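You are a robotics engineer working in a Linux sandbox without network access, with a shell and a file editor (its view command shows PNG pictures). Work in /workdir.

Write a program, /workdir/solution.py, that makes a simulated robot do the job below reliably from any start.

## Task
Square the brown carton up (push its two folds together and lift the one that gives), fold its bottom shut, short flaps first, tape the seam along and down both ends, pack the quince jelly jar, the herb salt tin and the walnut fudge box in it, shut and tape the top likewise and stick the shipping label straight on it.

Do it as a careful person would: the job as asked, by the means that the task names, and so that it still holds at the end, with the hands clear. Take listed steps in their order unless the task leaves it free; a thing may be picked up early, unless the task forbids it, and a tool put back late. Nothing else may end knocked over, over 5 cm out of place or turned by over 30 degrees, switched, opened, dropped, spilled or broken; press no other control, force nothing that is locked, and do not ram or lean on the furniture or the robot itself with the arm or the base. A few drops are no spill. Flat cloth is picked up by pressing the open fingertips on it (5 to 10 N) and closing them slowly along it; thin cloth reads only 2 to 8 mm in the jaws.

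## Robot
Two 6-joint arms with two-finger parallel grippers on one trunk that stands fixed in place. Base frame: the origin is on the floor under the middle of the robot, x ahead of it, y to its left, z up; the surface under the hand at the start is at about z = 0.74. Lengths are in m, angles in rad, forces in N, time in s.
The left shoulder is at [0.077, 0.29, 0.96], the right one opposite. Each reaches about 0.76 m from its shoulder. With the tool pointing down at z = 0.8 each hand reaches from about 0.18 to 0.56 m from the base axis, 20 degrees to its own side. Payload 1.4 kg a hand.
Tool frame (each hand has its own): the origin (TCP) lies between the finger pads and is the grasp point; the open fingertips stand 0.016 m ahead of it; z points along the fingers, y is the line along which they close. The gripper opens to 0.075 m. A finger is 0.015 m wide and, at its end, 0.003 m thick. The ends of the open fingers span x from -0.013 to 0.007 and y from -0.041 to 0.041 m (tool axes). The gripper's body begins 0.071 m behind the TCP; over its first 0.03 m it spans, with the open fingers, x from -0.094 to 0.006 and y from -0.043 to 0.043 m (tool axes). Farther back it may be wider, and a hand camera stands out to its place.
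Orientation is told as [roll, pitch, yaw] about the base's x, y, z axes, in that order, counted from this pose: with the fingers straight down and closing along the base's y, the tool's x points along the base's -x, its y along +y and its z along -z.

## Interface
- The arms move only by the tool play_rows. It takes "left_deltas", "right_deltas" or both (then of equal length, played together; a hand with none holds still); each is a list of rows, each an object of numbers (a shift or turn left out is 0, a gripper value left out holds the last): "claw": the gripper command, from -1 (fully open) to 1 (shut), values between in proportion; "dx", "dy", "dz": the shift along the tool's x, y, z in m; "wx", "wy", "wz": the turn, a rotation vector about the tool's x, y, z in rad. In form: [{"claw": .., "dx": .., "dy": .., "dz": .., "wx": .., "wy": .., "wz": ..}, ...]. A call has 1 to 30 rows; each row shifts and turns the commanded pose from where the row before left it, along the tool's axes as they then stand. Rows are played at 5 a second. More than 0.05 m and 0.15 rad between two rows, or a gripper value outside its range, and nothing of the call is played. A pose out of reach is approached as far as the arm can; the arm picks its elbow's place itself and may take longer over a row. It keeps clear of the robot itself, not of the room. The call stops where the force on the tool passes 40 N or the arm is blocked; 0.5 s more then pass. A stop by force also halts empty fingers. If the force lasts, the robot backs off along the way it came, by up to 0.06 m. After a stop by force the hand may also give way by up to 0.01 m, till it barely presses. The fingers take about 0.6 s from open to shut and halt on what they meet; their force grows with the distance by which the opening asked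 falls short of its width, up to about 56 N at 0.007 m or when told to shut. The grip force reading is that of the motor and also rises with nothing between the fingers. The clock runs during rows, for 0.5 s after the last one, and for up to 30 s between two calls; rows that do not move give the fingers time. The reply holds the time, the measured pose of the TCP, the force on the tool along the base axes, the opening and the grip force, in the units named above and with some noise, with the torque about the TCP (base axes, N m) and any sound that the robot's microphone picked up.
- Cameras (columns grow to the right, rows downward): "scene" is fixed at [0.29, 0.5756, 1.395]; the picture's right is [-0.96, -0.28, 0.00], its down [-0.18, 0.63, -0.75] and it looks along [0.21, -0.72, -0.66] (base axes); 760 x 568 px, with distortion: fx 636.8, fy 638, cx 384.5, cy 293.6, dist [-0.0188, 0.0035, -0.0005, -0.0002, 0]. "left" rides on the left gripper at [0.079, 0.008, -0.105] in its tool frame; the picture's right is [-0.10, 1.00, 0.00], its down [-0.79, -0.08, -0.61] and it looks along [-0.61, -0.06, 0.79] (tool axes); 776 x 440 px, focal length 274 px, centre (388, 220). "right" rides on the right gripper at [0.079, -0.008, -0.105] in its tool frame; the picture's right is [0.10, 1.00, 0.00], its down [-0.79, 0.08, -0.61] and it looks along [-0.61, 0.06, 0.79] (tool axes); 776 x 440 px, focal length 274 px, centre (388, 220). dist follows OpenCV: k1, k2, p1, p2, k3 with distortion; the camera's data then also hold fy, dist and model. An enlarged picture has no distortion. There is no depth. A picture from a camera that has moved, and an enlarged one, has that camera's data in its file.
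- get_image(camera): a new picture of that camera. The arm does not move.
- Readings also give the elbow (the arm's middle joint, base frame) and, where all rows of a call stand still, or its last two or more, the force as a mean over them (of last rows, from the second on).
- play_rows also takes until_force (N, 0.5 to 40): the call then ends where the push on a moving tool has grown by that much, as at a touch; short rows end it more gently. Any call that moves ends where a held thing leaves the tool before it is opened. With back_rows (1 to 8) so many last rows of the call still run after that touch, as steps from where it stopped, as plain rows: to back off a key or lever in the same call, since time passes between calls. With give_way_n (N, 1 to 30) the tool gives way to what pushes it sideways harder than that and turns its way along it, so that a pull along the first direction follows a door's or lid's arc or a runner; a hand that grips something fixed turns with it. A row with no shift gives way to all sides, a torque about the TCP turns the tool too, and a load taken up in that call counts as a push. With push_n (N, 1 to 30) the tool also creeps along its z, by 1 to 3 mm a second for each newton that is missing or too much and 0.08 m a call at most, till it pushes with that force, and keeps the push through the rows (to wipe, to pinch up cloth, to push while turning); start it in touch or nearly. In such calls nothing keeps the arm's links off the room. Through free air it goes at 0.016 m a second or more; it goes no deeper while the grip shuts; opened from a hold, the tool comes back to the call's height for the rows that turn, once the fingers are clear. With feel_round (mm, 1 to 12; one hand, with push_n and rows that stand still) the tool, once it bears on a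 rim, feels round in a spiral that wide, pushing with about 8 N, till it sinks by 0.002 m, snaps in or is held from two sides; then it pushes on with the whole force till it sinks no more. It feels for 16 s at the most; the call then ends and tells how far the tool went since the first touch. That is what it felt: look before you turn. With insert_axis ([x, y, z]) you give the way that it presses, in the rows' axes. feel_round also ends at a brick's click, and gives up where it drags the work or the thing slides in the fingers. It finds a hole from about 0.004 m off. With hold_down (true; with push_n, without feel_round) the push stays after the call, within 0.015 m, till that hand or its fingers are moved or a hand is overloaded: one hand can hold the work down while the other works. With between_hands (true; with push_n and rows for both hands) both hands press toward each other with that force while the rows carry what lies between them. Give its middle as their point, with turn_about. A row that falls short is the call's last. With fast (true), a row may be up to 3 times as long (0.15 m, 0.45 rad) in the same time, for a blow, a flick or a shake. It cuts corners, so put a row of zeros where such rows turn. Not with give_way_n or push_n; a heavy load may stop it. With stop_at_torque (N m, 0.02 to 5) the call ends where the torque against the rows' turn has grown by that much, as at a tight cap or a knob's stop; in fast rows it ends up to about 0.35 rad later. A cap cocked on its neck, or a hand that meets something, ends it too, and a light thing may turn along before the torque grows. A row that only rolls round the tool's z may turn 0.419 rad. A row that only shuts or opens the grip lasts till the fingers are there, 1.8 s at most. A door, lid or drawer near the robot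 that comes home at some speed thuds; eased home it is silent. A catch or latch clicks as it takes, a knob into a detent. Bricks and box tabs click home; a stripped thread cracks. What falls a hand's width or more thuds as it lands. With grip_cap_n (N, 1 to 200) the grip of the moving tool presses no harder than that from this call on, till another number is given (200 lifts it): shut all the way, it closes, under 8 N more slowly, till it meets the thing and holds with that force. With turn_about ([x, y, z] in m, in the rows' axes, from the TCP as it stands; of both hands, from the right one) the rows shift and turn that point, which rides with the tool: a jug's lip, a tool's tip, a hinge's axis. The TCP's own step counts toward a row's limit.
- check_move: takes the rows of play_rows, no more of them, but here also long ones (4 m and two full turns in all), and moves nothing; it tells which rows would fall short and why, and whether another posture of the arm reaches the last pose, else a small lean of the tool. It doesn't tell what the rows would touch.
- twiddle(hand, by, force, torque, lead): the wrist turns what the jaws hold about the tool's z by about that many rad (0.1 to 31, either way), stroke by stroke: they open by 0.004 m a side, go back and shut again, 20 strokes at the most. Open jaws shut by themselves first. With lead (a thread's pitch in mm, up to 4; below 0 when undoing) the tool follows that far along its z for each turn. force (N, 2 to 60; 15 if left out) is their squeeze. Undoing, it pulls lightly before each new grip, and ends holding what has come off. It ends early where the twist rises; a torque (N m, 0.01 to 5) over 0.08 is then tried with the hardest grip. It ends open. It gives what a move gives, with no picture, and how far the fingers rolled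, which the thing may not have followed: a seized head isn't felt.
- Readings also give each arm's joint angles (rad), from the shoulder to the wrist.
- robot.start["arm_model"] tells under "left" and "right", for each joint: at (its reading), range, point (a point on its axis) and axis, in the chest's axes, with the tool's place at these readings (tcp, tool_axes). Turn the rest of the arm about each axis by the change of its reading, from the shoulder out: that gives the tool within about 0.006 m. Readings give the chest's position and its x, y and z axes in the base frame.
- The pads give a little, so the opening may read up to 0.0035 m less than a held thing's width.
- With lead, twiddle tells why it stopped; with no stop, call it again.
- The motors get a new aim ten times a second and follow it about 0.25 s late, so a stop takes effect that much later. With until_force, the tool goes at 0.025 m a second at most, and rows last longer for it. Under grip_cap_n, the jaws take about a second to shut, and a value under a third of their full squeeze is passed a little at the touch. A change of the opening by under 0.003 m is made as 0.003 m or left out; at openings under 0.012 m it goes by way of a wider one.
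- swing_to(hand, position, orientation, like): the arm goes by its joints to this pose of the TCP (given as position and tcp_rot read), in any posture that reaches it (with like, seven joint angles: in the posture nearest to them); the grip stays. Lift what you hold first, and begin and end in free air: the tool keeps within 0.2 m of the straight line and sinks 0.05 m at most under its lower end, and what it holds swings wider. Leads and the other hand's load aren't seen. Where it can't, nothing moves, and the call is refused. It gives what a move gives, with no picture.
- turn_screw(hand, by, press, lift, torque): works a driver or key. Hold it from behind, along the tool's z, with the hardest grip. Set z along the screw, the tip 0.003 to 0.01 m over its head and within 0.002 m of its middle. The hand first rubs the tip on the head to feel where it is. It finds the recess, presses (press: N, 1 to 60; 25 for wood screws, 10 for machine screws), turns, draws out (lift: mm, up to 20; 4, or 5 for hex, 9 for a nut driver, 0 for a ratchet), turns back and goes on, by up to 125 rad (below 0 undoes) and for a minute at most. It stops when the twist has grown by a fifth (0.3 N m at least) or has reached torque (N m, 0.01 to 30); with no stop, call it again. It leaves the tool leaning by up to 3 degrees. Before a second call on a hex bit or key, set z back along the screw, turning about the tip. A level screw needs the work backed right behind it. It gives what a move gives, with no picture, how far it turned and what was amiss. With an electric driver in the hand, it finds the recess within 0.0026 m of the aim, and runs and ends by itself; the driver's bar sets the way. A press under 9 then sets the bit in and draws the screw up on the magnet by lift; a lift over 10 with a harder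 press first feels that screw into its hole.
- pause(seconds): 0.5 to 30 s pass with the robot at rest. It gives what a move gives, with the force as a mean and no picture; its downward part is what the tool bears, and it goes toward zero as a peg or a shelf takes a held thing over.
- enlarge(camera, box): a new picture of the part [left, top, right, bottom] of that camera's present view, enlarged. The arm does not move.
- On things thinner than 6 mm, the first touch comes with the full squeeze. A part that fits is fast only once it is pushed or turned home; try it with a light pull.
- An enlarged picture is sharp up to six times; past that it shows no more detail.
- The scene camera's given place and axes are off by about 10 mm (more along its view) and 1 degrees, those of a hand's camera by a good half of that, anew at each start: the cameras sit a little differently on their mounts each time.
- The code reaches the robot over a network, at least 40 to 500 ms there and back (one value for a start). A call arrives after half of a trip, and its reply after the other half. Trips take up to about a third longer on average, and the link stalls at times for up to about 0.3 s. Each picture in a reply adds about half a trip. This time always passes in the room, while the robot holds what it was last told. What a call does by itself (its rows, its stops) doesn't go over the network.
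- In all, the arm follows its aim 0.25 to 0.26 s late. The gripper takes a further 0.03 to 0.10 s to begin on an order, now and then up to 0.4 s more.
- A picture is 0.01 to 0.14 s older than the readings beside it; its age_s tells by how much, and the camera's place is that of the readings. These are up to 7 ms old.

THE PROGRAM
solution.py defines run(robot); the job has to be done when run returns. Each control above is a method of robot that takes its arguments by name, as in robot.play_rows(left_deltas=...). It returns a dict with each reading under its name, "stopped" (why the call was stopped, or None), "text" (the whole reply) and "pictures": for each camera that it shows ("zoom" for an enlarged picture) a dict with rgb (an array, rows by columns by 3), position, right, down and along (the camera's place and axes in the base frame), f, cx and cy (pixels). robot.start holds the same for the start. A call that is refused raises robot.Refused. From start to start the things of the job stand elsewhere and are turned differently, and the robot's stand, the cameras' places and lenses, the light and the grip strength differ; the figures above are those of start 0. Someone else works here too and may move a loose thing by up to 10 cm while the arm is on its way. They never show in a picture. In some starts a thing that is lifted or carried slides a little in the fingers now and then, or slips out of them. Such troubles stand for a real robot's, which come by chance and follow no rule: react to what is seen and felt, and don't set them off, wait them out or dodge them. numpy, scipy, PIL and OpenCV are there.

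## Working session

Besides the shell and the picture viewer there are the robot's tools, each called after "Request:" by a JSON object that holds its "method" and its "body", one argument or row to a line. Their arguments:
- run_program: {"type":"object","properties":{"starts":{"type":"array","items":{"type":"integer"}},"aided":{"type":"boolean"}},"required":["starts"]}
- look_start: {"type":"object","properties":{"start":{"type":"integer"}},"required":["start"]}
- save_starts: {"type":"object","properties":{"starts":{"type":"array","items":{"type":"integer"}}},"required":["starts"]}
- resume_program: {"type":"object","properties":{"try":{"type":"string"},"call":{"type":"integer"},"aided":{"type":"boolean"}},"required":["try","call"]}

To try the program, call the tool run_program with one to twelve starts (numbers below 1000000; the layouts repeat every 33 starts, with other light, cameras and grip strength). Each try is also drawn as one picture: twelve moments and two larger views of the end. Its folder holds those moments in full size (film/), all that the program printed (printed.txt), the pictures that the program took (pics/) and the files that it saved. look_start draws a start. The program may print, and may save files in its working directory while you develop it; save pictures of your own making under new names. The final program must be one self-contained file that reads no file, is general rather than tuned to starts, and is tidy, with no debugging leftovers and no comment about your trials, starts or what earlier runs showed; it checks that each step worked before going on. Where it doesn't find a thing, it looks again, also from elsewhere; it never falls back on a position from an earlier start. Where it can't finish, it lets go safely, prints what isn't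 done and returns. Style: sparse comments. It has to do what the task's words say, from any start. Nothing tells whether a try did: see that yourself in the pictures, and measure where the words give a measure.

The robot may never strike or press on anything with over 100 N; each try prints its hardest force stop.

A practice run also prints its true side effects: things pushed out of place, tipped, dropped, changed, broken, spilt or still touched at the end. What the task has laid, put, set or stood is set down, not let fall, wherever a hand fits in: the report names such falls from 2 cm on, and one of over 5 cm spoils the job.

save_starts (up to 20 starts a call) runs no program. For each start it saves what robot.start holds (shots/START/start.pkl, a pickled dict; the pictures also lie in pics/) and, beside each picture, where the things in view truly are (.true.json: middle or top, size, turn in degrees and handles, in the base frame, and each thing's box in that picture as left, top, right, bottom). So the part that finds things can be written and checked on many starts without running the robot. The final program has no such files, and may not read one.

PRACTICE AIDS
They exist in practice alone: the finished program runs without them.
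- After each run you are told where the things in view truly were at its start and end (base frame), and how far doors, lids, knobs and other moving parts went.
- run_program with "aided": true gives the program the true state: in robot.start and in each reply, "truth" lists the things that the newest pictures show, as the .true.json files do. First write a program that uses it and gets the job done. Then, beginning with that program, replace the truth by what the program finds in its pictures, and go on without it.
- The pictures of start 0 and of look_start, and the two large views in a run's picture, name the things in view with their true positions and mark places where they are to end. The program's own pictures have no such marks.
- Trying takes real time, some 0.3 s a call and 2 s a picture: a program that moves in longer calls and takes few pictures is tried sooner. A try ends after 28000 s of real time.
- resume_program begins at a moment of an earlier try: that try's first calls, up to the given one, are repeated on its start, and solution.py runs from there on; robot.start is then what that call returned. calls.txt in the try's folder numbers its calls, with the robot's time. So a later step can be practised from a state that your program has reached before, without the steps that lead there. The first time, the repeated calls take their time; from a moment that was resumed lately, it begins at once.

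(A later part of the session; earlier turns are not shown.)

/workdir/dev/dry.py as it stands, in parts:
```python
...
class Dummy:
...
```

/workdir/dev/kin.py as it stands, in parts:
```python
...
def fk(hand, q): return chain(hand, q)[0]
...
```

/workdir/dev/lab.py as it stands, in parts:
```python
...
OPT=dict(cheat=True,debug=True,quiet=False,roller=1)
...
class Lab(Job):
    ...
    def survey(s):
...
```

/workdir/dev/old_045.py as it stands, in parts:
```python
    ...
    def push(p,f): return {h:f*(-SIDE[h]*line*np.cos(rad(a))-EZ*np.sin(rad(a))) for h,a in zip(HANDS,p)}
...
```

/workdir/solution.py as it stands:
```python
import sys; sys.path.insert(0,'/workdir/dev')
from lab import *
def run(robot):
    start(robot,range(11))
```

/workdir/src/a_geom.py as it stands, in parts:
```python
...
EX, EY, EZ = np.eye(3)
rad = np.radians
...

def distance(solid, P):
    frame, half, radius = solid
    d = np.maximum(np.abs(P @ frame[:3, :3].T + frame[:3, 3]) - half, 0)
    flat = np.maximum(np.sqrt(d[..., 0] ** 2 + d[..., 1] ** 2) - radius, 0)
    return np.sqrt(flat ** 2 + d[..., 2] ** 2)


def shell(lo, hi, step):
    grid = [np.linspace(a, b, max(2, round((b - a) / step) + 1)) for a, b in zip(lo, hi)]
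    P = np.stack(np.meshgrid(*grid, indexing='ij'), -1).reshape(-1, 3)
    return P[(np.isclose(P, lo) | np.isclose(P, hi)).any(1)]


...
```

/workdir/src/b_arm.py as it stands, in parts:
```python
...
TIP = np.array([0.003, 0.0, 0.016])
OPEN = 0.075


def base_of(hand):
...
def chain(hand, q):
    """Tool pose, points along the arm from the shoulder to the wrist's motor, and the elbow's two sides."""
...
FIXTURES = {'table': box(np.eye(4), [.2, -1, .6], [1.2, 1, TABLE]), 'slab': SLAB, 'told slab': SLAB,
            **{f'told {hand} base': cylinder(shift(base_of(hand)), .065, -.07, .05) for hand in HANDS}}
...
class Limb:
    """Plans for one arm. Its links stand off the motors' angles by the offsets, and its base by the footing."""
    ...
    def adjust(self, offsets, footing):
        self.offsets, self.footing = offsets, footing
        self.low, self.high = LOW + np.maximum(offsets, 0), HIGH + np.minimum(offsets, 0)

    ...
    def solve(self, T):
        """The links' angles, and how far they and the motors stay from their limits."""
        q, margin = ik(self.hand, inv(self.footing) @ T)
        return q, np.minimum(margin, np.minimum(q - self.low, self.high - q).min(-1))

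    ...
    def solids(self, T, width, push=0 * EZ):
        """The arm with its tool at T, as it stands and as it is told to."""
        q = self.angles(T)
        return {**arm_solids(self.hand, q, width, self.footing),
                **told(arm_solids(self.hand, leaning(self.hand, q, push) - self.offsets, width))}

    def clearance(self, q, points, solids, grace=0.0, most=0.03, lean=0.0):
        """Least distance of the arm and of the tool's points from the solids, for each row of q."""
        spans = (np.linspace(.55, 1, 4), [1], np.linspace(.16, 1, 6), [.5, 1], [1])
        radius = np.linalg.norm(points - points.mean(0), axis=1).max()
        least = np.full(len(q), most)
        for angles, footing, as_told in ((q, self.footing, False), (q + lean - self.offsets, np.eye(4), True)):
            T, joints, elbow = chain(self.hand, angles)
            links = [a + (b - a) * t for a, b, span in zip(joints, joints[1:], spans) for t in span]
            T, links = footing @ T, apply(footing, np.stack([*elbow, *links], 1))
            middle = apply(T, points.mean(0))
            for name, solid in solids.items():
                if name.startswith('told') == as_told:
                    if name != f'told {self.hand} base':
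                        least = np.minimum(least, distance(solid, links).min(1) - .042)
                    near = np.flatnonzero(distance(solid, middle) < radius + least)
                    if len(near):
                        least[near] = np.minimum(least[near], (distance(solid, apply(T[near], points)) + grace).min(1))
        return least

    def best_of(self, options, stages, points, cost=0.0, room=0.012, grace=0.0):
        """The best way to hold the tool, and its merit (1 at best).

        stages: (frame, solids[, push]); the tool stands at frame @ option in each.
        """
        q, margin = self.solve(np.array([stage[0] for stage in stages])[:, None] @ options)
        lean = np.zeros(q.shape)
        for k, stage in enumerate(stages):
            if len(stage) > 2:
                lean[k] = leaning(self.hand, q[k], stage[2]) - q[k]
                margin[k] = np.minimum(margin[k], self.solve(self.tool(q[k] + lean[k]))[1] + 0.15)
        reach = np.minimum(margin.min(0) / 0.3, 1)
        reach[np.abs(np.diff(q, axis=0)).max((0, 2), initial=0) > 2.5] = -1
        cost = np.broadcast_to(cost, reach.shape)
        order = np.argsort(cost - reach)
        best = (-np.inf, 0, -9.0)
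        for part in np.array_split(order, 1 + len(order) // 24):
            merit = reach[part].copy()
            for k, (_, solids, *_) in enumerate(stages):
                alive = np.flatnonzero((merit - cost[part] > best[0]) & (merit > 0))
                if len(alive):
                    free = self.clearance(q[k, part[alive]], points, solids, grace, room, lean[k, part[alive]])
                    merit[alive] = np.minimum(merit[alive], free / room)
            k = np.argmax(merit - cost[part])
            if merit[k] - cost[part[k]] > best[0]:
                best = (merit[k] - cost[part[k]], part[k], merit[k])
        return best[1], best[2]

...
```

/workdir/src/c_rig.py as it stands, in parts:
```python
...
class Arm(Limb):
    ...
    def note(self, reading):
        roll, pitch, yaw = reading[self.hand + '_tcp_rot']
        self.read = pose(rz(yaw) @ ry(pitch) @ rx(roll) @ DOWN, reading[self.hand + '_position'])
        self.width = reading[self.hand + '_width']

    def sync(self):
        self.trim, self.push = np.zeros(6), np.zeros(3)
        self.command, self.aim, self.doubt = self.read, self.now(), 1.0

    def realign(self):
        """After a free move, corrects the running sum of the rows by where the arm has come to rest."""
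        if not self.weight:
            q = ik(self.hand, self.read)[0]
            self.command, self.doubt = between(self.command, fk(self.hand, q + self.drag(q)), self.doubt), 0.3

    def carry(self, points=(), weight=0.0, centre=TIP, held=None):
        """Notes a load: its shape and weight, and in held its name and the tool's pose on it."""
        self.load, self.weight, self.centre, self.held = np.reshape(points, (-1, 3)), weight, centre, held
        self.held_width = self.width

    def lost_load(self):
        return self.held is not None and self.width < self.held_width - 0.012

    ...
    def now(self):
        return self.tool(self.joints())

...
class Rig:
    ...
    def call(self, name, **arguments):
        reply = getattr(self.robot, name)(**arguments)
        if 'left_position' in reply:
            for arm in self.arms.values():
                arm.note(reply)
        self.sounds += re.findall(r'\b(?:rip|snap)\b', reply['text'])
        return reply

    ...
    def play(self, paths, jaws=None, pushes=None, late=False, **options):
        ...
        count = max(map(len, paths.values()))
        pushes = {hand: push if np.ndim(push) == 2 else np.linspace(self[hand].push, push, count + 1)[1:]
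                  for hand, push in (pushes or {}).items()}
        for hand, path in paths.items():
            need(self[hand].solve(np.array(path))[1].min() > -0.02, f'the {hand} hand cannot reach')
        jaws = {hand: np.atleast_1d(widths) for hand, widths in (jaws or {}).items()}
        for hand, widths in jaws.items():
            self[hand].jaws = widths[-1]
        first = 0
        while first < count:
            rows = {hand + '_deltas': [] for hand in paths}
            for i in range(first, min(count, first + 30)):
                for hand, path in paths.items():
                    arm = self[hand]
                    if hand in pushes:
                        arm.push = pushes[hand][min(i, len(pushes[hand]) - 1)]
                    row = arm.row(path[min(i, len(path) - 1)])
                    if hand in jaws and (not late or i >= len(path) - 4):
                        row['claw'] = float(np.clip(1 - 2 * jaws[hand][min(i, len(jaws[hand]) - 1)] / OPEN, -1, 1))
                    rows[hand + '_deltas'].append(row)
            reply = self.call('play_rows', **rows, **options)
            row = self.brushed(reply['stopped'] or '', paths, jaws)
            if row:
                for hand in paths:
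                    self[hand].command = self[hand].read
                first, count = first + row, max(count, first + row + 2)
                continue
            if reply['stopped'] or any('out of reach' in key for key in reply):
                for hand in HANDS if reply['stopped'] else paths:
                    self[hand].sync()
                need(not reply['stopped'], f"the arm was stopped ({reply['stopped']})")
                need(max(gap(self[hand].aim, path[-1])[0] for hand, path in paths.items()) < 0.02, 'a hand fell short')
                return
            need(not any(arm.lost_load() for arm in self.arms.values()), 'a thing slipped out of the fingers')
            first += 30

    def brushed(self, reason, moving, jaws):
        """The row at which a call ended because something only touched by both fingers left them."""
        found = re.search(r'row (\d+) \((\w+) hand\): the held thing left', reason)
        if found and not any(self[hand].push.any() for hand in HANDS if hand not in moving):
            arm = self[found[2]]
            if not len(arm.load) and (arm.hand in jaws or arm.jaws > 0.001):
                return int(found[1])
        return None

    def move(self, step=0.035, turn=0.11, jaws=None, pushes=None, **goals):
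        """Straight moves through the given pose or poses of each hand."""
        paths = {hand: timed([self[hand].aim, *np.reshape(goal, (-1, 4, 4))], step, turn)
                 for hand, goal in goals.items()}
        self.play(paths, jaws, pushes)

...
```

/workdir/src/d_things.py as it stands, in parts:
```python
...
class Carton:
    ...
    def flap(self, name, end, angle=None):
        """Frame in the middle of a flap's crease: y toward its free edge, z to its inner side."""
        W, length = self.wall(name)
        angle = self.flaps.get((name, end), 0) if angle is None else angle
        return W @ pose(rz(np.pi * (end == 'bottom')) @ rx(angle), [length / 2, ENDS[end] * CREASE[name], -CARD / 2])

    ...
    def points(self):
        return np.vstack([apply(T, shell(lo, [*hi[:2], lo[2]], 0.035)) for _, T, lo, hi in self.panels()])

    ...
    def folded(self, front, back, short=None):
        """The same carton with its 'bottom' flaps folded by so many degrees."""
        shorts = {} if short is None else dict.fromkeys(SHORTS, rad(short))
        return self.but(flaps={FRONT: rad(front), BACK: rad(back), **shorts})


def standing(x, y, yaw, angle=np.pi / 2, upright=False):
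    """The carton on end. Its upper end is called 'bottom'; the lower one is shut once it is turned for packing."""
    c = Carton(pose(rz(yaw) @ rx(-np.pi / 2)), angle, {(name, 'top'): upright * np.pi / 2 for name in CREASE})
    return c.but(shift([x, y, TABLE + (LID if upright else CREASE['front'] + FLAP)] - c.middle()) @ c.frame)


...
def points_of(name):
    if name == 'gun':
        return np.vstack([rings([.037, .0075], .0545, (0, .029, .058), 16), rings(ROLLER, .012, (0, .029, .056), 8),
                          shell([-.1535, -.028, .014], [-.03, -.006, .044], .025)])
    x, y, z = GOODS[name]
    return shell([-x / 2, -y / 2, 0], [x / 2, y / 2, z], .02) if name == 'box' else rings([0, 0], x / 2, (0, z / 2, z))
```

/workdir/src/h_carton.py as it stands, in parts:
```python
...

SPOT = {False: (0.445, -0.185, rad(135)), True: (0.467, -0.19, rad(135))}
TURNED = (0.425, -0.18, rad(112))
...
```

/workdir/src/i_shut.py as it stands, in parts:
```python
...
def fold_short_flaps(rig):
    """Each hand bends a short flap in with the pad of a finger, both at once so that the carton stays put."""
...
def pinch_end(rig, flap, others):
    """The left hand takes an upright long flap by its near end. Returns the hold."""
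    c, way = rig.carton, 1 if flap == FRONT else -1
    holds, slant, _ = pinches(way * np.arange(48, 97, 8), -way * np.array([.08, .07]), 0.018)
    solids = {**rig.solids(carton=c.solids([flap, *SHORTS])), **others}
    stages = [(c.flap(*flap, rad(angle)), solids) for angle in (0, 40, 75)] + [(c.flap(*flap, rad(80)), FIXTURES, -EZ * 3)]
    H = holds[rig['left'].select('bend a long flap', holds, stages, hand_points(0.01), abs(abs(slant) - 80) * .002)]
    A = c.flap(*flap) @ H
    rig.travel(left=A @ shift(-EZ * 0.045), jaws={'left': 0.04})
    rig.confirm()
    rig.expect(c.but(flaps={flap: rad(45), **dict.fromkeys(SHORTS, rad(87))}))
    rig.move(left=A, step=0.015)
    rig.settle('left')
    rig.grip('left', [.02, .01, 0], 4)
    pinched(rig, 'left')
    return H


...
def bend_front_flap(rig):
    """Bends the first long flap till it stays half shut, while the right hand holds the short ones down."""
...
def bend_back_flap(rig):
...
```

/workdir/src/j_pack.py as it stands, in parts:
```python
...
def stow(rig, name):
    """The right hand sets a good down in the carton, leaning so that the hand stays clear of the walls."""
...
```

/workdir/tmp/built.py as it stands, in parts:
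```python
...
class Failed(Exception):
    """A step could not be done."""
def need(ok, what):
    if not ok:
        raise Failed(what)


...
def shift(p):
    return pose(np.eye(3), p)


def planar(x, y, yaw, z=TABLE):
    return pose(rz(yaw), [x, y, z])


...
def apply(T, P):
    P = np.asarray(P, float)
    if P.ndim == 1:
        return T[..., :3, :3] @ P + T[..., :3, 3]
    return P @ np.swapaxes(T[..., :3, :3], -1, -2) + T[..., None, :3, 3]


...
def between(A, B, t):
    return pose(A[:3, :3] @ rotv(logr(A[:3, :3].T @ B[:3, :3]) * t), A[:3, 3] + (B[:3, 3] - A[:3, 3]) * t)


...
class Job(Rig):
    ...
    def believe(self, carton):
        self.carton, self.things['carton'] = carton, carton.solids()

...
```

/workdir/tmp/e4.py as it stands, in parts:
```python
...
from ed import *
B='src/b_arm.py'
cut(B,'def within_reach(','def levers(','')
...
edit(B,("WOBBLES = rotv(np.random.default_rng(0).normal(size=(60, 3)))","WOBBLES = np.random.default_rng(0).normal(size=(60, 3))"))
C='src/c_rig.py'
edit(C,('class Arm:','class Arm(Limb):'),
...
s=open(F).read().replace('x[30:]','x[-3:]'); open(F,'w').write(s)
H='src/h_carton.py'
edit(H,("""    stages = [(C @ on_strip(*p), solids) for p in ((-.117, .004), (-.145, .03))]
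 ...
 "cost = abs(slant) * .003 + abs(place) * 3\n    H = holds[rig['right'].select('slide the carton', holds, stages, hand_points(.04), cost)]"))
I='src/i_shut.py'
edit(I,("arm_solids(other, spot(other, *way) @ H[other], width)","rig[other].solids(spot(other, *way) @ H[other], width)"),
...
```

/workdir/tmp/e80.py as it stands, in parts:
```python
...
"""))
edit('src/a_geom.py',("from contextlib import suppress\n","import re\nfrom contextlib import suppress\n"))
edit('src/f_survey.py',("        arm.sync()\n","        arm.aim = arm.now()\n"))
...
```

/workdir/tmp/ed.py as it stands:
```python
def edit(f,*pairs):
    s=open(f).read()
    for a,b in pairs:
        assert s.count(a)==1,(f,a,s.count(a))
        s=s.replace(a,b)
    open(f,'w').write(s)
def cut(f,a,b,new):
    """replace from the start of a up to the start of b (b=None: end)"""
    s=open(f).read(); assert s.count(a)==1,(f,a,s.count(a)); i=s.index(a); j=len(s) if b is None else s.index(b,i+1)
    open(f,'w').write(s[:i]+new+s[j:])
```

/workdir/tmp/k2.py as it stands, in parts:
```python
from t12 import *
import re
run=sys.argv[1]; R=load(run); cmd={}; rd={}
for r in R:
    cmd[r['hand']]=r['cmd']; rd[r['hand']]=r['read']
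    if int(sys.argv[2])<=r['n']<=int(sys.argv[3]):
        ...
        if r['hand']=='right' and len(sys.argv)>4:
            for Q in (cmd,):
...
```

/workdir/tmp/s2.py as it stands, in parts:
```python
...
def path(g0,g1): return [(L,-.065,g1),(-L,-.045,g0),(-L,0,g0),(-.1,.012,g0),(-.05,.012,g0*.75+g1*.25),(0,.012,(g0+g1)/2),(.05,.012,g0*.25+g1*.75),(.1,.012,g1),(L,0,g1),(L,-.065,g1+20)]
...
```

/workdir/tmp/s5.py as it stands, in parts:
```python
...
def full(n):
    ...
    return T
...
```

```bash
cd /workdir; cat > tmp/p1.py <<'E'
import sys,os; os.environ['DRY']='1'; sys.path.insert(0,'/workdir/dev')
from dry import Dummy
from lab import *
import lab
def rig(n=3,l=(0,0,0),r=(0,0,0)):
    g=Lab(Dummy(n)); g.survey()
    for h,w in zip(HANDS,(l,r)):
        o=rad(np.r_[0,0,0,w]); g[h].adjust(o,shift(fk(h,PLAIN)[:3,3]-fk(h,PLAIN+o)[:3,3])); g.robot.T[h]=g[h].read=REST[h]; g[h].sync()
    for k in GOODS: g.things.pop(k)
    g.note('gun',planar(.36,-.66,.3)); return g
if __name__=='__main__':
    OPT['why']=.6
    for l in (0,4):
        g=rig(l=(l,0,0)); g.believe(standing(*SPOT[True],upright=True).folded(0,0,80))
        try: bend_front_flap(g)
        except Failed as e: print(e)
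    g=rig(l=(7,-3,0),r=(-1,-4,0)); g.believe(standing(*SPOT[False]))
    try: fold_short_flaps(g)
    except Failed as e: print(e)
E
python tmp/p1.py
```

```text
  low l bend a long flap: m=0.39 z=[ 0.7  -0.7  -0.17]
     p=[452 -70 909] z=[ 0.7  -0.7  -0.17] q=[ 0.74  0.52  2.18 -0.95  1.53 -0.01] m=0.59 table 30
     p=[424 -98 895] z=[ 0.78 -0.62 -0.13] q=[ 0.97  0.64  2.16 -1.09  1.86 -0.67] m=0.44 right arm 14 24
     p=[ 410 -112  864] z=[ 0.81 -0.58 -0.04] q=[ 1.07  0.92  2.07 -1.37  2.03 -1.29] m=0.16 carton right 5
     p=[ 410 -113  858] z=[ 0.82 -0.58 -0.03] q=[ 1.08  0.97  2.05 -1.42  2.04 -1.38] m=0.12 told slab 6
  low l bend a long flap: m=0.00 z=[ 0.59 -0.59 -0.56]
     p=[462 -80 915] z=[ 0.59 -0.59 -0.56] q=[ 0.78  0.46  1.79 -0.08  1.56 -0.  ] m=1.27 told right arm 6 27
     p=[ 431 -110  899] z=[ 0.84 -0.33 -0.43] q=[ 1.06  0.6   1.78 -0.26  2.18 -0.45] m=0.92 told right arm 14 12
     p=[ 416 -126  865] z=[ 0.97 -0.2  -0.14] q=[ 1.2   0.94  1.74 -0.86  2.54 -1.14] m=0.56 carton right 0
     p=[ 415 -126  859] z=[ 0.98 -0.2  -0.1 ] q=[ 1.2   1.01  1.73 -0.99  2.57 -1.27] m=0.48 told slab -4
the left hand finds no way to bend a long flap
  low l fold a short flap: m=0.29 z=[-0.02 -0.55 -0.83]
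     p=[ 362  -97 1021] z=[-0.02 -0.55 -0.83] q=[ 0.95  0.45  1.15  1.06  1.22 -1.41] m=0.47 table 30
     p=[ 379 -115  991] z=[-0.02 -0.55 -0.83] q=[ 0.94  0.55  1.13  0.99  1.22 -1.42] m=0.50 table 30
     p=[ 406 -141  978] z=[-0.02 -0.55 -0.83] q=[ 0.93  0.74  0.87  1.06  1.21 -1.43] m=0.25 table 30
     p=[ 419 -155  944] z=[-0.02 -0.55 -0.83] q=[ 0.92  0.82  0.86  0.99  1.21 -1.44] m=0.25 carton ('back', 'bottom') 21
     p=[ 412 -147  903] z=[-0.02 -0.55 -0.83] q=[ 0.92  0.76  1.13  0.78  1.21 -1.44] m=0.51 carton right 4
  low r fold a short flap: m=0.20 z=[ 0.29  0.62 -0.73]
     p=[ 524 -273 1019] z=[ 0.29  0.62 -0.73] q=[-0.11  0.71  0.8   1.34  0.86 -0.67] m=0.17 table 30
     p=[ 506 -256  989] z=[ 0.29  0.62 -0.73] q=[-0.07  0.56  1.17  1.1   0.88 -0.62] m=0.42 table 30
     p=[ 480 -229  976] z=[ 0.29  0.62 -0.73] q=[-0.01  0.42  1.42  0.93  0.9  -0.55] m=0.59 carton ('back', 'bottom') 24
     p=[ 467 -216  941] z=[ 0.29  0.62 -0.73] q=[ 0.02  0.38  1.63  0.74  0.91 -0.51] m=0.77 told left arm 10 4
     p=[ 474 -223  901] z=[ 0.29  0.62 -0.73] q=[ 0.01  0.45  1.69  0.62  0.9  -0.53] m=0.87 carton ('back', 'bottom') 3
  low l fold a short flap: m=0.29 z=[-0.02 -0.55 -0.83]
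     p=[ 362  -97 1021] z=[-0.02 -0.55 -0.83] q=[ 0.95  0.45  1.15  1.06  1.22 -1.41] m=0.47 table 30
     p=[ 379 -115  991] z=[-0.02 -0.55 -0.83] q=[ 0.94  0.55  1.13  0.99  1.22 -1.42] m=0.50 table 30
     p=[ 406 -141  978] z=[-0.02 -0.55 -0.83] q=[ 0.93  0.74  0.87  1.06  1.21 -1.43] m=0.25 table 30
     p=[ 419 -155  944] z=[-0.02 -0.55 -0.83] q=[ 0.92  0.82  0.86  0.99  1.21 -1.44] m=0.25 told right arm 14 19
     p=[ 412 -147  903] z=[-0.02 -0.55 -0.83] q=[ 0.92  0.76  1.13  0.78  1.21 -1.44] m=0.51 carton right 4
  low r fold a short flap: m=0.20 z=[ 0.29  0.62 -0.73]
     p=[ 524 -273 1019] z=[ 0.29  0.62 -0.73] q=[-0.11  0.71  0.8   1.34  0.86 -0.67] m=0.17 table 30
     p=[ 506 -256  989] z=[ 0.29  0.62 -0.73] q=[-0.07  0.56  1.17  1.1   0.88 -0.62] m=0.42 table 30
     p=[ 480 -229  976] z=[ 0.29  0.62 -0.73] q=[-0.01  0.42  1.42  0.93  0.9  -0.55] m=0.59 carton ('back', 'bottom') 24
     p=[ 467 -216  941] z=[ 0.29  0.62 -0.73] q=[ 0.02  0.38  1.63  0.74  0.91 -0.51] m=0.77 told left arm 10 4
     p=[ 474 -223  901] z=[ 0.29  0.62 -0.73] q=[ 0.01  0.45  1.69  0.62  0.9  -0.53] m=0.87 carton ('back', 'bottom') 3
  CLOSE follow 33 {'arms': 3}
  CLOSE follow 33 {'arms': 3}
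```

```bash
cd /workdir; grep -h "out of reach" runs/0[78]*/printed.txt | grep TEXT | sed 's/.*TEXT//; s/hand out of reach, approached as far as the arm can//' | cut -c1-200 | awk 'NR%2==1' | head -30; python tmp/k2.py 082_start11 424 436 | head -14; sed -n 425,432p runs/082_start11/calls.txt;  sed -n 502,510p runs/082_start11/calls.txt
```

```text
 730 left : row 3 (row 3: the arm would meet the other arm; short by 0.003 m and 0.0 rad)
 615 left : row 1 (row 1: the arm would meet the other arm; short by 0.024 m and 0.035 rad)
 669 left : row 2 (row 2: the arm would meet the other arm; short by 0.012 m and 0.0 rad)
 166 right : row 3 (row 3: joint 4 at its end (1 is at the shoulder); short by 0.013 m and 0.0 rad)
 190 right : row 3 (row 3: joint 4 at its end (1 is at the shoulder); short by 0.012 m and 0.0 rad)
 214 right : row 3 (row 3: joint 4 at its end (1 is at the shoulder); short by 0.011 m and 0.0 rad)
 247 right : row 3 (row 3: joint 4 at its end (1 is at the shoulder); short by 0.006 m and 0.0 rad)
 431 left : row 1 (row 1: the arm would meet the robot's body; short by 0.003 m and 0.052 rad)
 505 right : row 2 (row 2: the arm would meet the other arm; short by 0.004 m and 0.017 rad)
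 507 right : row 1 (row 1: the arm would meet the other arm; short by 0.026 m and 0.105 rad)
 509 right : row 1 (row 1: the arm would meet the other arm; short by 0.034 m and 0.14 rad)
 574 right : row 1 (row 1: the arm would meet the other arm; short by 0.027 m and 0.087 rad)
 576 right : row 1 (row 1: the arm would meet the other arm; short by 0.036 m and 0.122 rad)
 642 right : row 1 (row 1: the arm would meet the other arm; short by 0.024 m and 0.105 rad)
 644 right : row 1 (row 1: the arm would meet the other arm; short by 0.023 m and 0.122 rad)
 458 left : row 1 (row 1: the arm would meet the robot's body; short by 0.002 m and 0.07 rad)
 534 right : row 1 (row 1: the arm would meet the other arm; short by 0.004 m and 0.017 rad)
 491 left : row 14 (row 14: the arm would meet the robot's body; short by 0.004 m and 0.052 rad)
 499 left : row 2 (row 2: the arm would meet the robot's body; short by 0.019 m and 0.0 rad)
 403 left : row 11 (row 11: the arm would meet the other arm; short by 0.006 m and 0.035 rad)
 485 left : row 14 (row 14: the arm would meet the robot's body; short by 0.004 m and 0.052 rad)
 497 right : row 3 (row 3: joint 4 at its end (1 is at the shoulder); short by 0.012 m and 0.0 rad)
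424 right sweep.play cmd [ 0.17  0.32  1.68  0.9   1.44 -0.49] read [ 0.17  0.34  1.67  0.91  1.42 -0.51] push [0. 0. 0.]
425 right move.play cmd [ 0.19  0.49  1.81  0.69  1.44 -0.48] read [ 0.18  0.47  1.79  0.71  1.44 -0.49] push [-0. -0. -4.]
427 left move.play cmd [ 1.16  0.99  1.95 -1.32  2.19 -1.32] read [ 1.16  0.91  1.98 -1.27  2.18 -1.22] push [-0. -0. -2.]
429 right move.play cmd [ 0.15  0.3   1.67  0.92  1.4  -0.53] read [ 0.15  0.33  1.69  0.9   1.41 -0.52] push [0. 0. 0.]
430 right sweep.play cmd [ 0.09 -0.62  1.88  1.39  1.62  0.35] read [ 0.09 -0.61  1.87  1.36  1.6   0.32] push [0. 0. 0.]
431 left move.play cmd [ 1.05  0.62  2.06 -0.93  1.99 -0.69] read [ 1.16  0.91  1.97 -1.27  2.18 -1.22] push [-0. -0. -0.]
433 left press.play cmd [ 1.15  0.88  1.99 -1.25  2.17 -1.21] read [ 1.15  0.91  1.97 -1.27  2.17 -1.22] push [0. 0. 0.]
434 left grip.play cmd [ 1.15  0.88  1.99 -1.25  2.17 -1.21] read [ 1.15  0.91  1.97 -1.29  2.19 -1.23] push [0. 0. 0.]
435 left move.play cmd [ 1.25  0.77  2.19 -1.38  2.27 -1.2 ] read [ 1.23  0.82  2.17 -1.36  2.26 -1.21] push [0. 0. 0.]
436 left sweep.play cmd [ 0.33 -0.77  1.78  1.27  1.53 -0.25] read [ 0.47 -0.74  1.8   1.25  1.66 -0.2 ] push [0. 0. 0.]
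425 747.0 s play_rows
426 747.2 s get_image
427 751.0 s play_rows
428 751.2 s get_image
429 753.0 s play_rows
430 756.0 s play_rows
431 757.0 s play_rows
432 757.1 s get_image
502 870.3 s play_rows
503 872.0 s play_rows
504 873.8 s play_rows
505 874.9 s play_rows
506 875.8 s play_rows
507 876.7 s play_rows
508 877.6 s play_rows
509 878.5 s play_rows
510 878.7 s get_image
  File "/workdir/tmp/k2.py", line 15, in <module>
    print([mm(x) for x in J],mm(T[:3,3])); print([mm(x) for x in K],mm(U[:3,3]))
                          ^
NameError: name 'J' is not defined
```

```bash
cd /workdir; python - <<'E'
import sys; sys.path.insert(0,'tmp')
from ed import *
C='src/c_rig.py'
cut(C,"        first = 0\n","    def move(self",'''        first = 0
        while first < count:
            rows, states = {hand + '_deltas': [] for hand in paths}, [{hand: self[hand].state() for hand in paths}]
            for i in range(first, min(count, first + 30)):
                for hand, path in paths.items():
                    arm = self[hand]
                    if hand in pushes:
                        arm.push = pushes[hand][min(i, len(pushes[hand]) - 1)]
                    row = arm.row(path[min(i, len(path) - 1)])
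                    if hand in jaws and (not late or i >= len(path) - 4):
                        row['claw'] = float(np.clip(1 - 2 * jaws[hand][min(i, len(jaws[hand]) - 1)] / OPEN, -1, 1))
                    rows[hand + '_deltas'].append(row)
                states.append({hand: self[hand].state() for hand in paths})
            reply = self.call('play_rows', **rows, **options)
            if reply['stopped']:
                first += self.stopped(reply['stopped'], states, jaws)
                count = max(count, first + 2)
            else:
                first += self.played(reply['text'], states)
            need(not any(arm.lost_load() for arm in self.arms.values()), 'a thing slipped out of the fingers')

    def played(self, text, states):
        """How many rows were played: one that falls short is the last, and it may only do so by a little."""
        shorts = re.findall(r'(\\w+) hand out of reach.*?row (\\d+).*?short by ([\\d.]+) m and ([\\d.]+) rad', text)
        row = min((int(found[1]) for found in shorts), default=len(states) - 1)
        for hand, state in states[row].items():
            self[hand].restore(state)
        for hand, _, *short in shorts:
            arm, before, short = self[hand], states[row - 1][hand][0], np.array(short, float)
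            arm.command = between(arm.command, before, min(1, short @ [1, .1] / (np.dot(gap(arm.command, before), [1, .1]) + 1e-9)))
            if (short > [0.025, 0.14]).any():
                arm.aim = arm.now()
                raise Failed(f'the {hand} hand fell short')
        return row

    def stopped(self, reason, states, jaws):
        """The row to go on from, if all that stopped the call was that something touched by both fingers left them."""
        found = re.search(r'row (\\d+) \\((\\w+) hand\\): the held thing left', reason)
        if found and not any(self[hand].push.any() for hand in HANDS if hand not in states[0]):
            arm, row = self[found[2]], int(found[1])
            if not len(arm.load) and (arm.hand in jaws or arm.jaws > 0.001):
                for hand, state in states[row].items():
                    self[hand].restore((self[hand].read, *state[1:]))
                return row
        for arm in self.arms.values():
            arm.sync()
        raise Failed(f'the arm was stopped ({reason})')

''')
edit(C,("    def realign(self):","""    def state(self):
        return self.command, self.aim, self.lag, self.trim, self.push

    def restore(self, state):
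        self.command, self.aim, self.lag, self.trim, self.push = state

    def realign(self):"""))
E
cat > tmp/p2.py <<'E'
import os; os.environ['OMP_NUM_THREADS']='1'; os.environ['OPENBLAS_NUM_THREADS']='1'
from p1 import *
import multiprocessing,io,contextlib,itertools
M={}
def bo(arm,options,*a,**k):
    i,m=lab._best_of(arm,options,*a,**k); f=sys._getframe(1)
    if f.f_code.co_name=='select' or (f.f_code.co_name=='choose' and f.f_locals['spread'] is None):
        w=arm.hand[0]+' '+f.f_locals['what']+' '+str(getattr(lab,'tag','')); M[w]=min(M.get(w,9),m); m=max(m,.11)
    return i,m
Limb.best_of=bo
def play(s,paths,jaws=None,pushes=None,**o):
    for h,p in paths.items():
        s[h].aim=s[h].command=p[-1]; s[h].width=.002 if s[h].held is None else s[h].held_width; f=sys._getframe(1)
        while f.f_code.co_name in('move','press','grip','settle','together','play','travel','<lambda>'): f=f.f_back
        if f.f_code.co_name in('roll_on','stow','dab'): w=h[0]+' reach '+f.f_code.co_name; M[w]=min(M.get(w,9),s[h].solve(np.array(p))[1].min()/.3)
Lab.play=play; Lab.travel=lambda s,jaws=None,without=(),**g:play(s,{h:[T] for h,T in g.items()}); Lab.settle=lambda *a,**k:None
def pick(g,hand,name,holds,cost=0):
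    a=g[hand]; H=holds[0]; _,_,_,w,c=GRIPS[name]; a.carry(apply(inv(H),points_of(name)),w,apply(inv(H),c),(name,H)); g.things.pop(name,0); return H
lab.pick_up=pick; lab.put_down=lambda g,h,G:g[h].carry(); lab.taped=lambda g:True; lab.backhand_merit=lambda *a:1
R=np.random.default_rng(5); OFF=[((4,1,2),(-5,-1,-3)),((6,-2,-3),(2,2,3)),((-5,2,-3),(-7,-2,2)),((1,-2,4),(5,-3,-4)),((3,3,0),(-1,3,0))]
def one(a):
    up,spot=a; lab.SPOT[up]=spot; out=[]
    for l,r in OFF:
        M.clear(); g=rig(l=l,r=r)
        if not up: steps=[(fold_short_flaps,''),(bend_front_flap,'f'),(bend_back_flap,'b'),(tape,''),(turn_over,'')]
        else: steps=[*((lambda g,n=n:(g.note(n,planar(.32,-.02,0)),setattr(lab,'move_good',lambda *a:0),stow(g,n)),'') for n in STOWAGE),(fold_short_flaps,''),(bend_front_flap,'f'),(bend_back_flap,'b'),(tape,''),(stick_label,'')]
        g.believe(standing(*spot,upright=up))
        for f,lab.tag in steps:
            with contextlib.redirect_stdout(io.StringIO()): f(g)
        out.append(dict(M))
    return a,{k:(min(o[k] for o in out),np.mean([o[k] for o in out])) for k in out[0] if 'look' not in k}
if __name__=='__main__':
    jobs=eval(sys.argv[1]); first=None
    with multiprocessing.Pool(2) as p:
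        for (up,s),m in p.imap(one,[(u,(x/1000,y/1000,rad(a))) for u,x,y,a in jobs]):
            if first!=list(m): first=list(m); print(first)
            print(int(up),mm(s[:2]),round(deg(s[2])),' '.join(f'{min(a,1)*100:4.0f}/{min(b,1)*100:<3.0f}' for a,b in m.values()),flush=True)
E
time python tmp/p2.py "[(True,x,y,a) for x,y,a in [(467,-190,135),(485,-190,135),(500,-190,135),(485,-210,135),(485,-170,135),(485,-190,127),(485,-190,143),(467,-190,127)]]+[(False,x,y,a) for x,y,a in [(445,-185,135),(460,-185,135),(445,-165,135),(445,-205,135),(445,-185,127),(445,-185,143)]]"
```

```text
['l reach stow', 'r reach stow', 'l fold a short flap ', 'r fold a short flap ', 'r hold the short flaps f', 'l bend a long flap f', 'l bend a long flap b', 'l hold the flaps down ', 'r reach roll_on', 'l hold the carton ', 'l place the label ', 'r press the label on ', 'r reach dab']
1 [ 467 -190] 135   50/63    36/43    78/81    32/41    75/75     0/18     7/18    90/90   100/100   88/88    99/100   88/89    91/97 
1 [ 485 -190] 135   50/63     7/34    76/77    26/33    75/75    20/39    14/28    90/90   100/100   76/85    99/100   88/89    95/100
1 [ 500 -190] 135   50/63     6/29    56/73    24/29    75/75    48/48    26/33    89/90   100/100   76/84    99/100   88/89    92/96 
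1 [ 485 -210] 135   50/63    21/38    49/70    26/35    75/75    23/42    26/33    89/90   100/100   86/88    89/98    88/89    93/98 
1 [ 485 -170] 135   50/63    20/36    78/81    26/32    75/75    14/33     7/19    90/90   100/100   68/84    99/100   88/88    94/98 
1 [ 485 -190] 127   50/63    18/37    76/78    35/44    75/75    23/37    26/33    90/90   100/100   -2/37    88/95    88/89    99/100
1 [ 485 -190] 143   50/63    25/40    78/81    24/27    75/75    -1/25     7/21    90/90    62/75    88/89    94/98    88/89    98/100
1 [ 467 -190] 127   50/63    22/42    78/79    43/51    75/75     4/27    19/29    90/90   100/100   38/57    89/97    88/89    96/100
['l fold a short flap ', 'r fold a short flap ', 'r hold the short flaps f', 'l bend a long flap f', 'l bend a long flap b', 'l hold the flaps down ', 'r reach roll_on', 'l hold the carton ', 'l turn the carton over ', 'r turn the carton over ']
0 [ 445 -185] 135   29/29    26/28    75/75    48/48    32/41    90/90   100/100   86/88    88/88    62/67 
0 [ 460 -185] 135    5/20    25/27    75/75    48/48    40/43    89/90   100/100   87/88    88/88    62/67 
0 [ 445 -165] 135   29/38    26/30    75/75    48/48    26/35    90/90   100/100   68/84    88/88    60/67 
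0 [ 445 -205] 135    5/19    22/28    75/75    48/48    44/44    89/89   100/100   87/89    88/88    62/67 
0 [ 445 -185] 127   18/26    28/34    75/75    48/48    40/43    90/90   100/100   48/62    88/88    60/68 
0 [ 445 -185] 143   27/28    25/25    75/75    48/48    32/40    89/90   100/100   88/90    88/88    59/63 
real	0m58.619s
user	1m41.659s
sys	0m2.856s
```

```bash
cd /workdir; cat > tmp/p3.py <<'E'
from p1 import *
OPT['why']=.3
for l in ((6,-2,-3),(4,1,2),(-5,2,-3)):
    print(l); g=rig(l=l); g.believe(standing(.485,-.205,rad(133),upright=True).folded(0,0,80))
    try: bend_front_flap(g); bend_back_flap(g)
    except Failed as e: print(e)
E
python tmp/p3.py
```

```text
(6, -2, -3)
  low l bend a long flap: m=0.22 z=[ 0.67 -0.72 -0.17]
     p=[481 -92 909] z=[ 0.67 -0.72 -0.17] q=[ 0.77  0.55  2.08 -0.88  1.52 -0.01] m=0.55 table 30
     p=[ 452 -119  895] z=[ 0.75 -0.64 -0.13] q=[ 0.98  0.67  2.07 -1.02  1.84 -0.67] m=0.41 right arm 14 15
     p=[ 438 -132  864] z=[ 0.79 -0.61 -0.04] q=[ 1.08  0.93  1.99 -1.3   2.   -1.29] m=0.13 carton right 3
     p=[ 437 -133  858] z=[ 0.8  -0.6  -0.03] q=[ 1.09  0.97  1.97 -1.34  2.01 -1.38] m=0.09 told slab 12
  low l bend a long flap: m=0.26 z=[ 0.65 -0.7  -0.31]
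     p=[ 366 -187  911] z=[ 0.65 -0.7  -0.31] q=[ 1.13  0.54  1.92 -0.56  1.86  0.1 ] m=0.87 table 30
     p=[ 396 -159  896] z=[ 0.5  -0.83 -0.24] q=[ 0.89  0.59  2.06 -0.84  1.44  0.69] m=0.59 carton ('front', 'bottom') 22
     p=[ 411 -145  864] z=[ 0.43 -0.9  -0.08] q=[ 0.76  0.88  2.05 -1.28  1.21  1.29] m=0.15 carton ('front', 'bottom') 3
     p=[ 412 -144  859] z=[ 0.43 -0.9  -0.05] q=[ 0.76  0.94  2.04 -1.34  1.2   1.38] m=0.09 table 30
(4, 1, 2)
  low l bend a long flap: m=0.48 z=[ 0.65 -0.7  -0.31]
  low l bend a long flap: m=0.26 z=[ 0.65 -0.7  -0.31]
     p=[ 366 -187  911] z=[ 0.65 -0.7  -0.31] q=[ 1.1   0.54  1.93 -0.57  1.84  0.09] m=0.89 table 30
     p=[ 396 -159  896] z=[ 0.5  -0.83 -0.24] q=[ 0.87  0.6   2.06 -0.84  1.41  0.68] m=0.62 carton ('front', 'bottom') 22
     p=[ 411 -145  864] z=[ 0.43 -0.9  -0.08] q=[ 0.74  0.89  2.04 -1.27  1.19  1.29] m=0.19 carton ('front', 'bottom') 3
     p=[ 412 -144  859] z=[ 0.43 -0.9  -0.05] q=[ 0.73  0.95  2.02 -1.34  1.18  1.38] m=0.13 table 30
(-5, 2, -3)
  low l bend a long flap: m=0.48 z=[ 0.65 -0.7  -0.31]
  low l bend a long flap: m=0.44 z=[ 0.67 -0.72 -0.17]
```

```bash
cd /workdir; python - <<'E'
import sys; sys.path.insert(0,'tmp')
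from ed import *
cut('src/a_geom.py','def distance(','def shell(','''def distance(solid, P):
    """How far the points lie from the solid; below zero inside it."""
    def joined(a, b):
        return np.sqrt(np.maximum(a, 0) ** 2 + np.maximum(b, 0) ** 2) + np.minimum(np.maximum(a, b), 0)

    frame, half, radius = solid
    d = np.abs(P @ frame[:3, :3].T + frame[:3, 3]) - half
    return joined(joined(d[..., 0], d[..., 1]) - radius, d[..., 2])


''')
cut('src/b_arm.py','    def clearance(','    def best_of(','''    def clearance(self, q, points, solids, grace=0.0, most=0.03, lean=0.0):
        """Least distance of the arm and of the tool's points from the solids, for each row of q."""
        def away(q, footing, names, most):
            T, joints, elbow = chain(self.hand, q)
            links = [a + (b - a) * t for a, b, span in zip(joints, joints[1:], LINK_POINTS) for t in span]
            T, links, least = footing @ T, apply(footing, np.stack([*elbow, *links], 1)), np.full(len(q), most)
            middle = apply(T, points.mean(0))
            for name in names:
                if name != f'told {self.hand} base':
                    least = np.minimum(least, distance(solids[name], links).min(1) - .042)
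                near = np.flatnonzero(distance(solids[name], middle) < radius + least)
                if len(near):
                    least[near] = np.minimum(least[near], (distance(solids[name], apply(T[near], points)) + grace).min(1))
            return least

        radius = np.linalg.norm(points - points.mean(0), axis=1).max()
        guarded = {name for name in solids if name.startswith('told')}
        refused = away(q + lean - self.offsets, np.eye(4), guarded, most)
        return np.minimum(away(q, self.footing, solids.keys() - guarded, most), (refused + .006) * most / (most + .006))

''')
edit('src/b_arm.py',("OPEN = 0.075\n","OPEN = 0.075\nLINK_POINTS = (np.linspace(.55, 1, 4), [1], np.linspace(.16, 1, 6), [.5, 1], [1])\n"))
edit('src/i_shut.py',("""    stages = [(c.flap(*flap, rad(angle)), solids) for angle in (0, 40, 75)] + [(c.flap(*flap, rad(80)), FIXTURES, -EZ * 3)]
""","""    stages = [(c.flap(*flap, rad(angle)), solids, -EZ * 2) for angle in (0, 40, 76)]
"""))
edit('src/h_carton.py',("True: (0.467, -0.19, rad(135))","True: (0.485, -0.203, rad(133))"),("False: (0.445, -0.185, rad(135))","False: (0.443, -0.18, rad(135))"))
E
time python tmp/p2.py "[(True,x,y,a) for x,y,a in [(485,-203,133),(473,-203,137),(497,-203,129),(485,-190,129),(485,-216,137),(476,-194,137)]]+[(False,x,y,a) for x,y,a in [(443,-180,135),(453,-190,131),(453,-190,139),(433,-170,131),(431,-180,139)]]"
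```

```text
['l reach stow', 'r reach stow', 'l fold a short flap ', 'r fold a short flap ', 'r hold the short flaps f', 'l bend a long flap f', 'l bend a long flap b', 'l hold the flaps down ', 'r reach roll_on', 'l hold the carton ', 'l place the label ', 'r press the label on ', 'r reach dab']
1 [ 485 -203] 133   50/63    12/36    57/72    29/39    75/75    41/41    26/31    89/90   100/100   79/83    99/100   85/87    88/96 
1 [ 473 -203] 137   50/63    39/42    69/79    31/38    75/75    17/31    26/31    89/90    94/100   83/85    82/96    85/86    87/92 
1 [ 497 -203] 129   50/63    10/30    48/66    28/38    75/75    41/41    27/36    89/90   100/100   64/67    89/98    86/87    96/98 
1 [ 485 -190] 129   50/63    22/35    78/78    34/46    75/75    41/41    26/31    90/90   100/100   60/66   100/100   86/87    95/98 
1 [ 485 -216] 137   50/63    29/41    48/68    25/35    75/75    38/40    26/33    89/90    83/95    83/84    70/92    85/87    81/91 
1 [ 476 -194] 137   50/63    30/42    68/79    26/36    75/75    20/33    25/31    90/90   100/100   84/85    78/95    86/87    89/95 
['l fold a short flap ', 'r fold a short flap ', 'r hold the short flaps f', 'l bend a long flap f', 'l bend a long flap b', 'l hold the flaps down ', 'r reach roll_on', 'l hold the carton ', 'l turn the carton over ', 'r turn the carton over ']
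0 [ 443 -180] 135   29/29    26/32    75/75    41/41    38/38    90/90   100/100   84/85    83/85    62/67 
0 [ 453 -190] 131    5/19    26/33    75/75    41/41    38/38    89/90   100/100   74/79    85/85    60/67 
0 [ 453 -190] 139   13/25    25/27    75/75    41/41    38/38    89/90   100/100   85/85    85/86    55/63 
0 [ 433 -170] 131   29/39    33/35    75/75    41/41    36/38    90/90   100/100   64/79    85/85    60/68 
0 [ 431 -180] 139   29/41    26/30    75/75    41/41    38/38    90/90   100/100   84/85    78/83    61/67 
real	1m2.586s
user	1m52.935s
sys	0m2.514s
```

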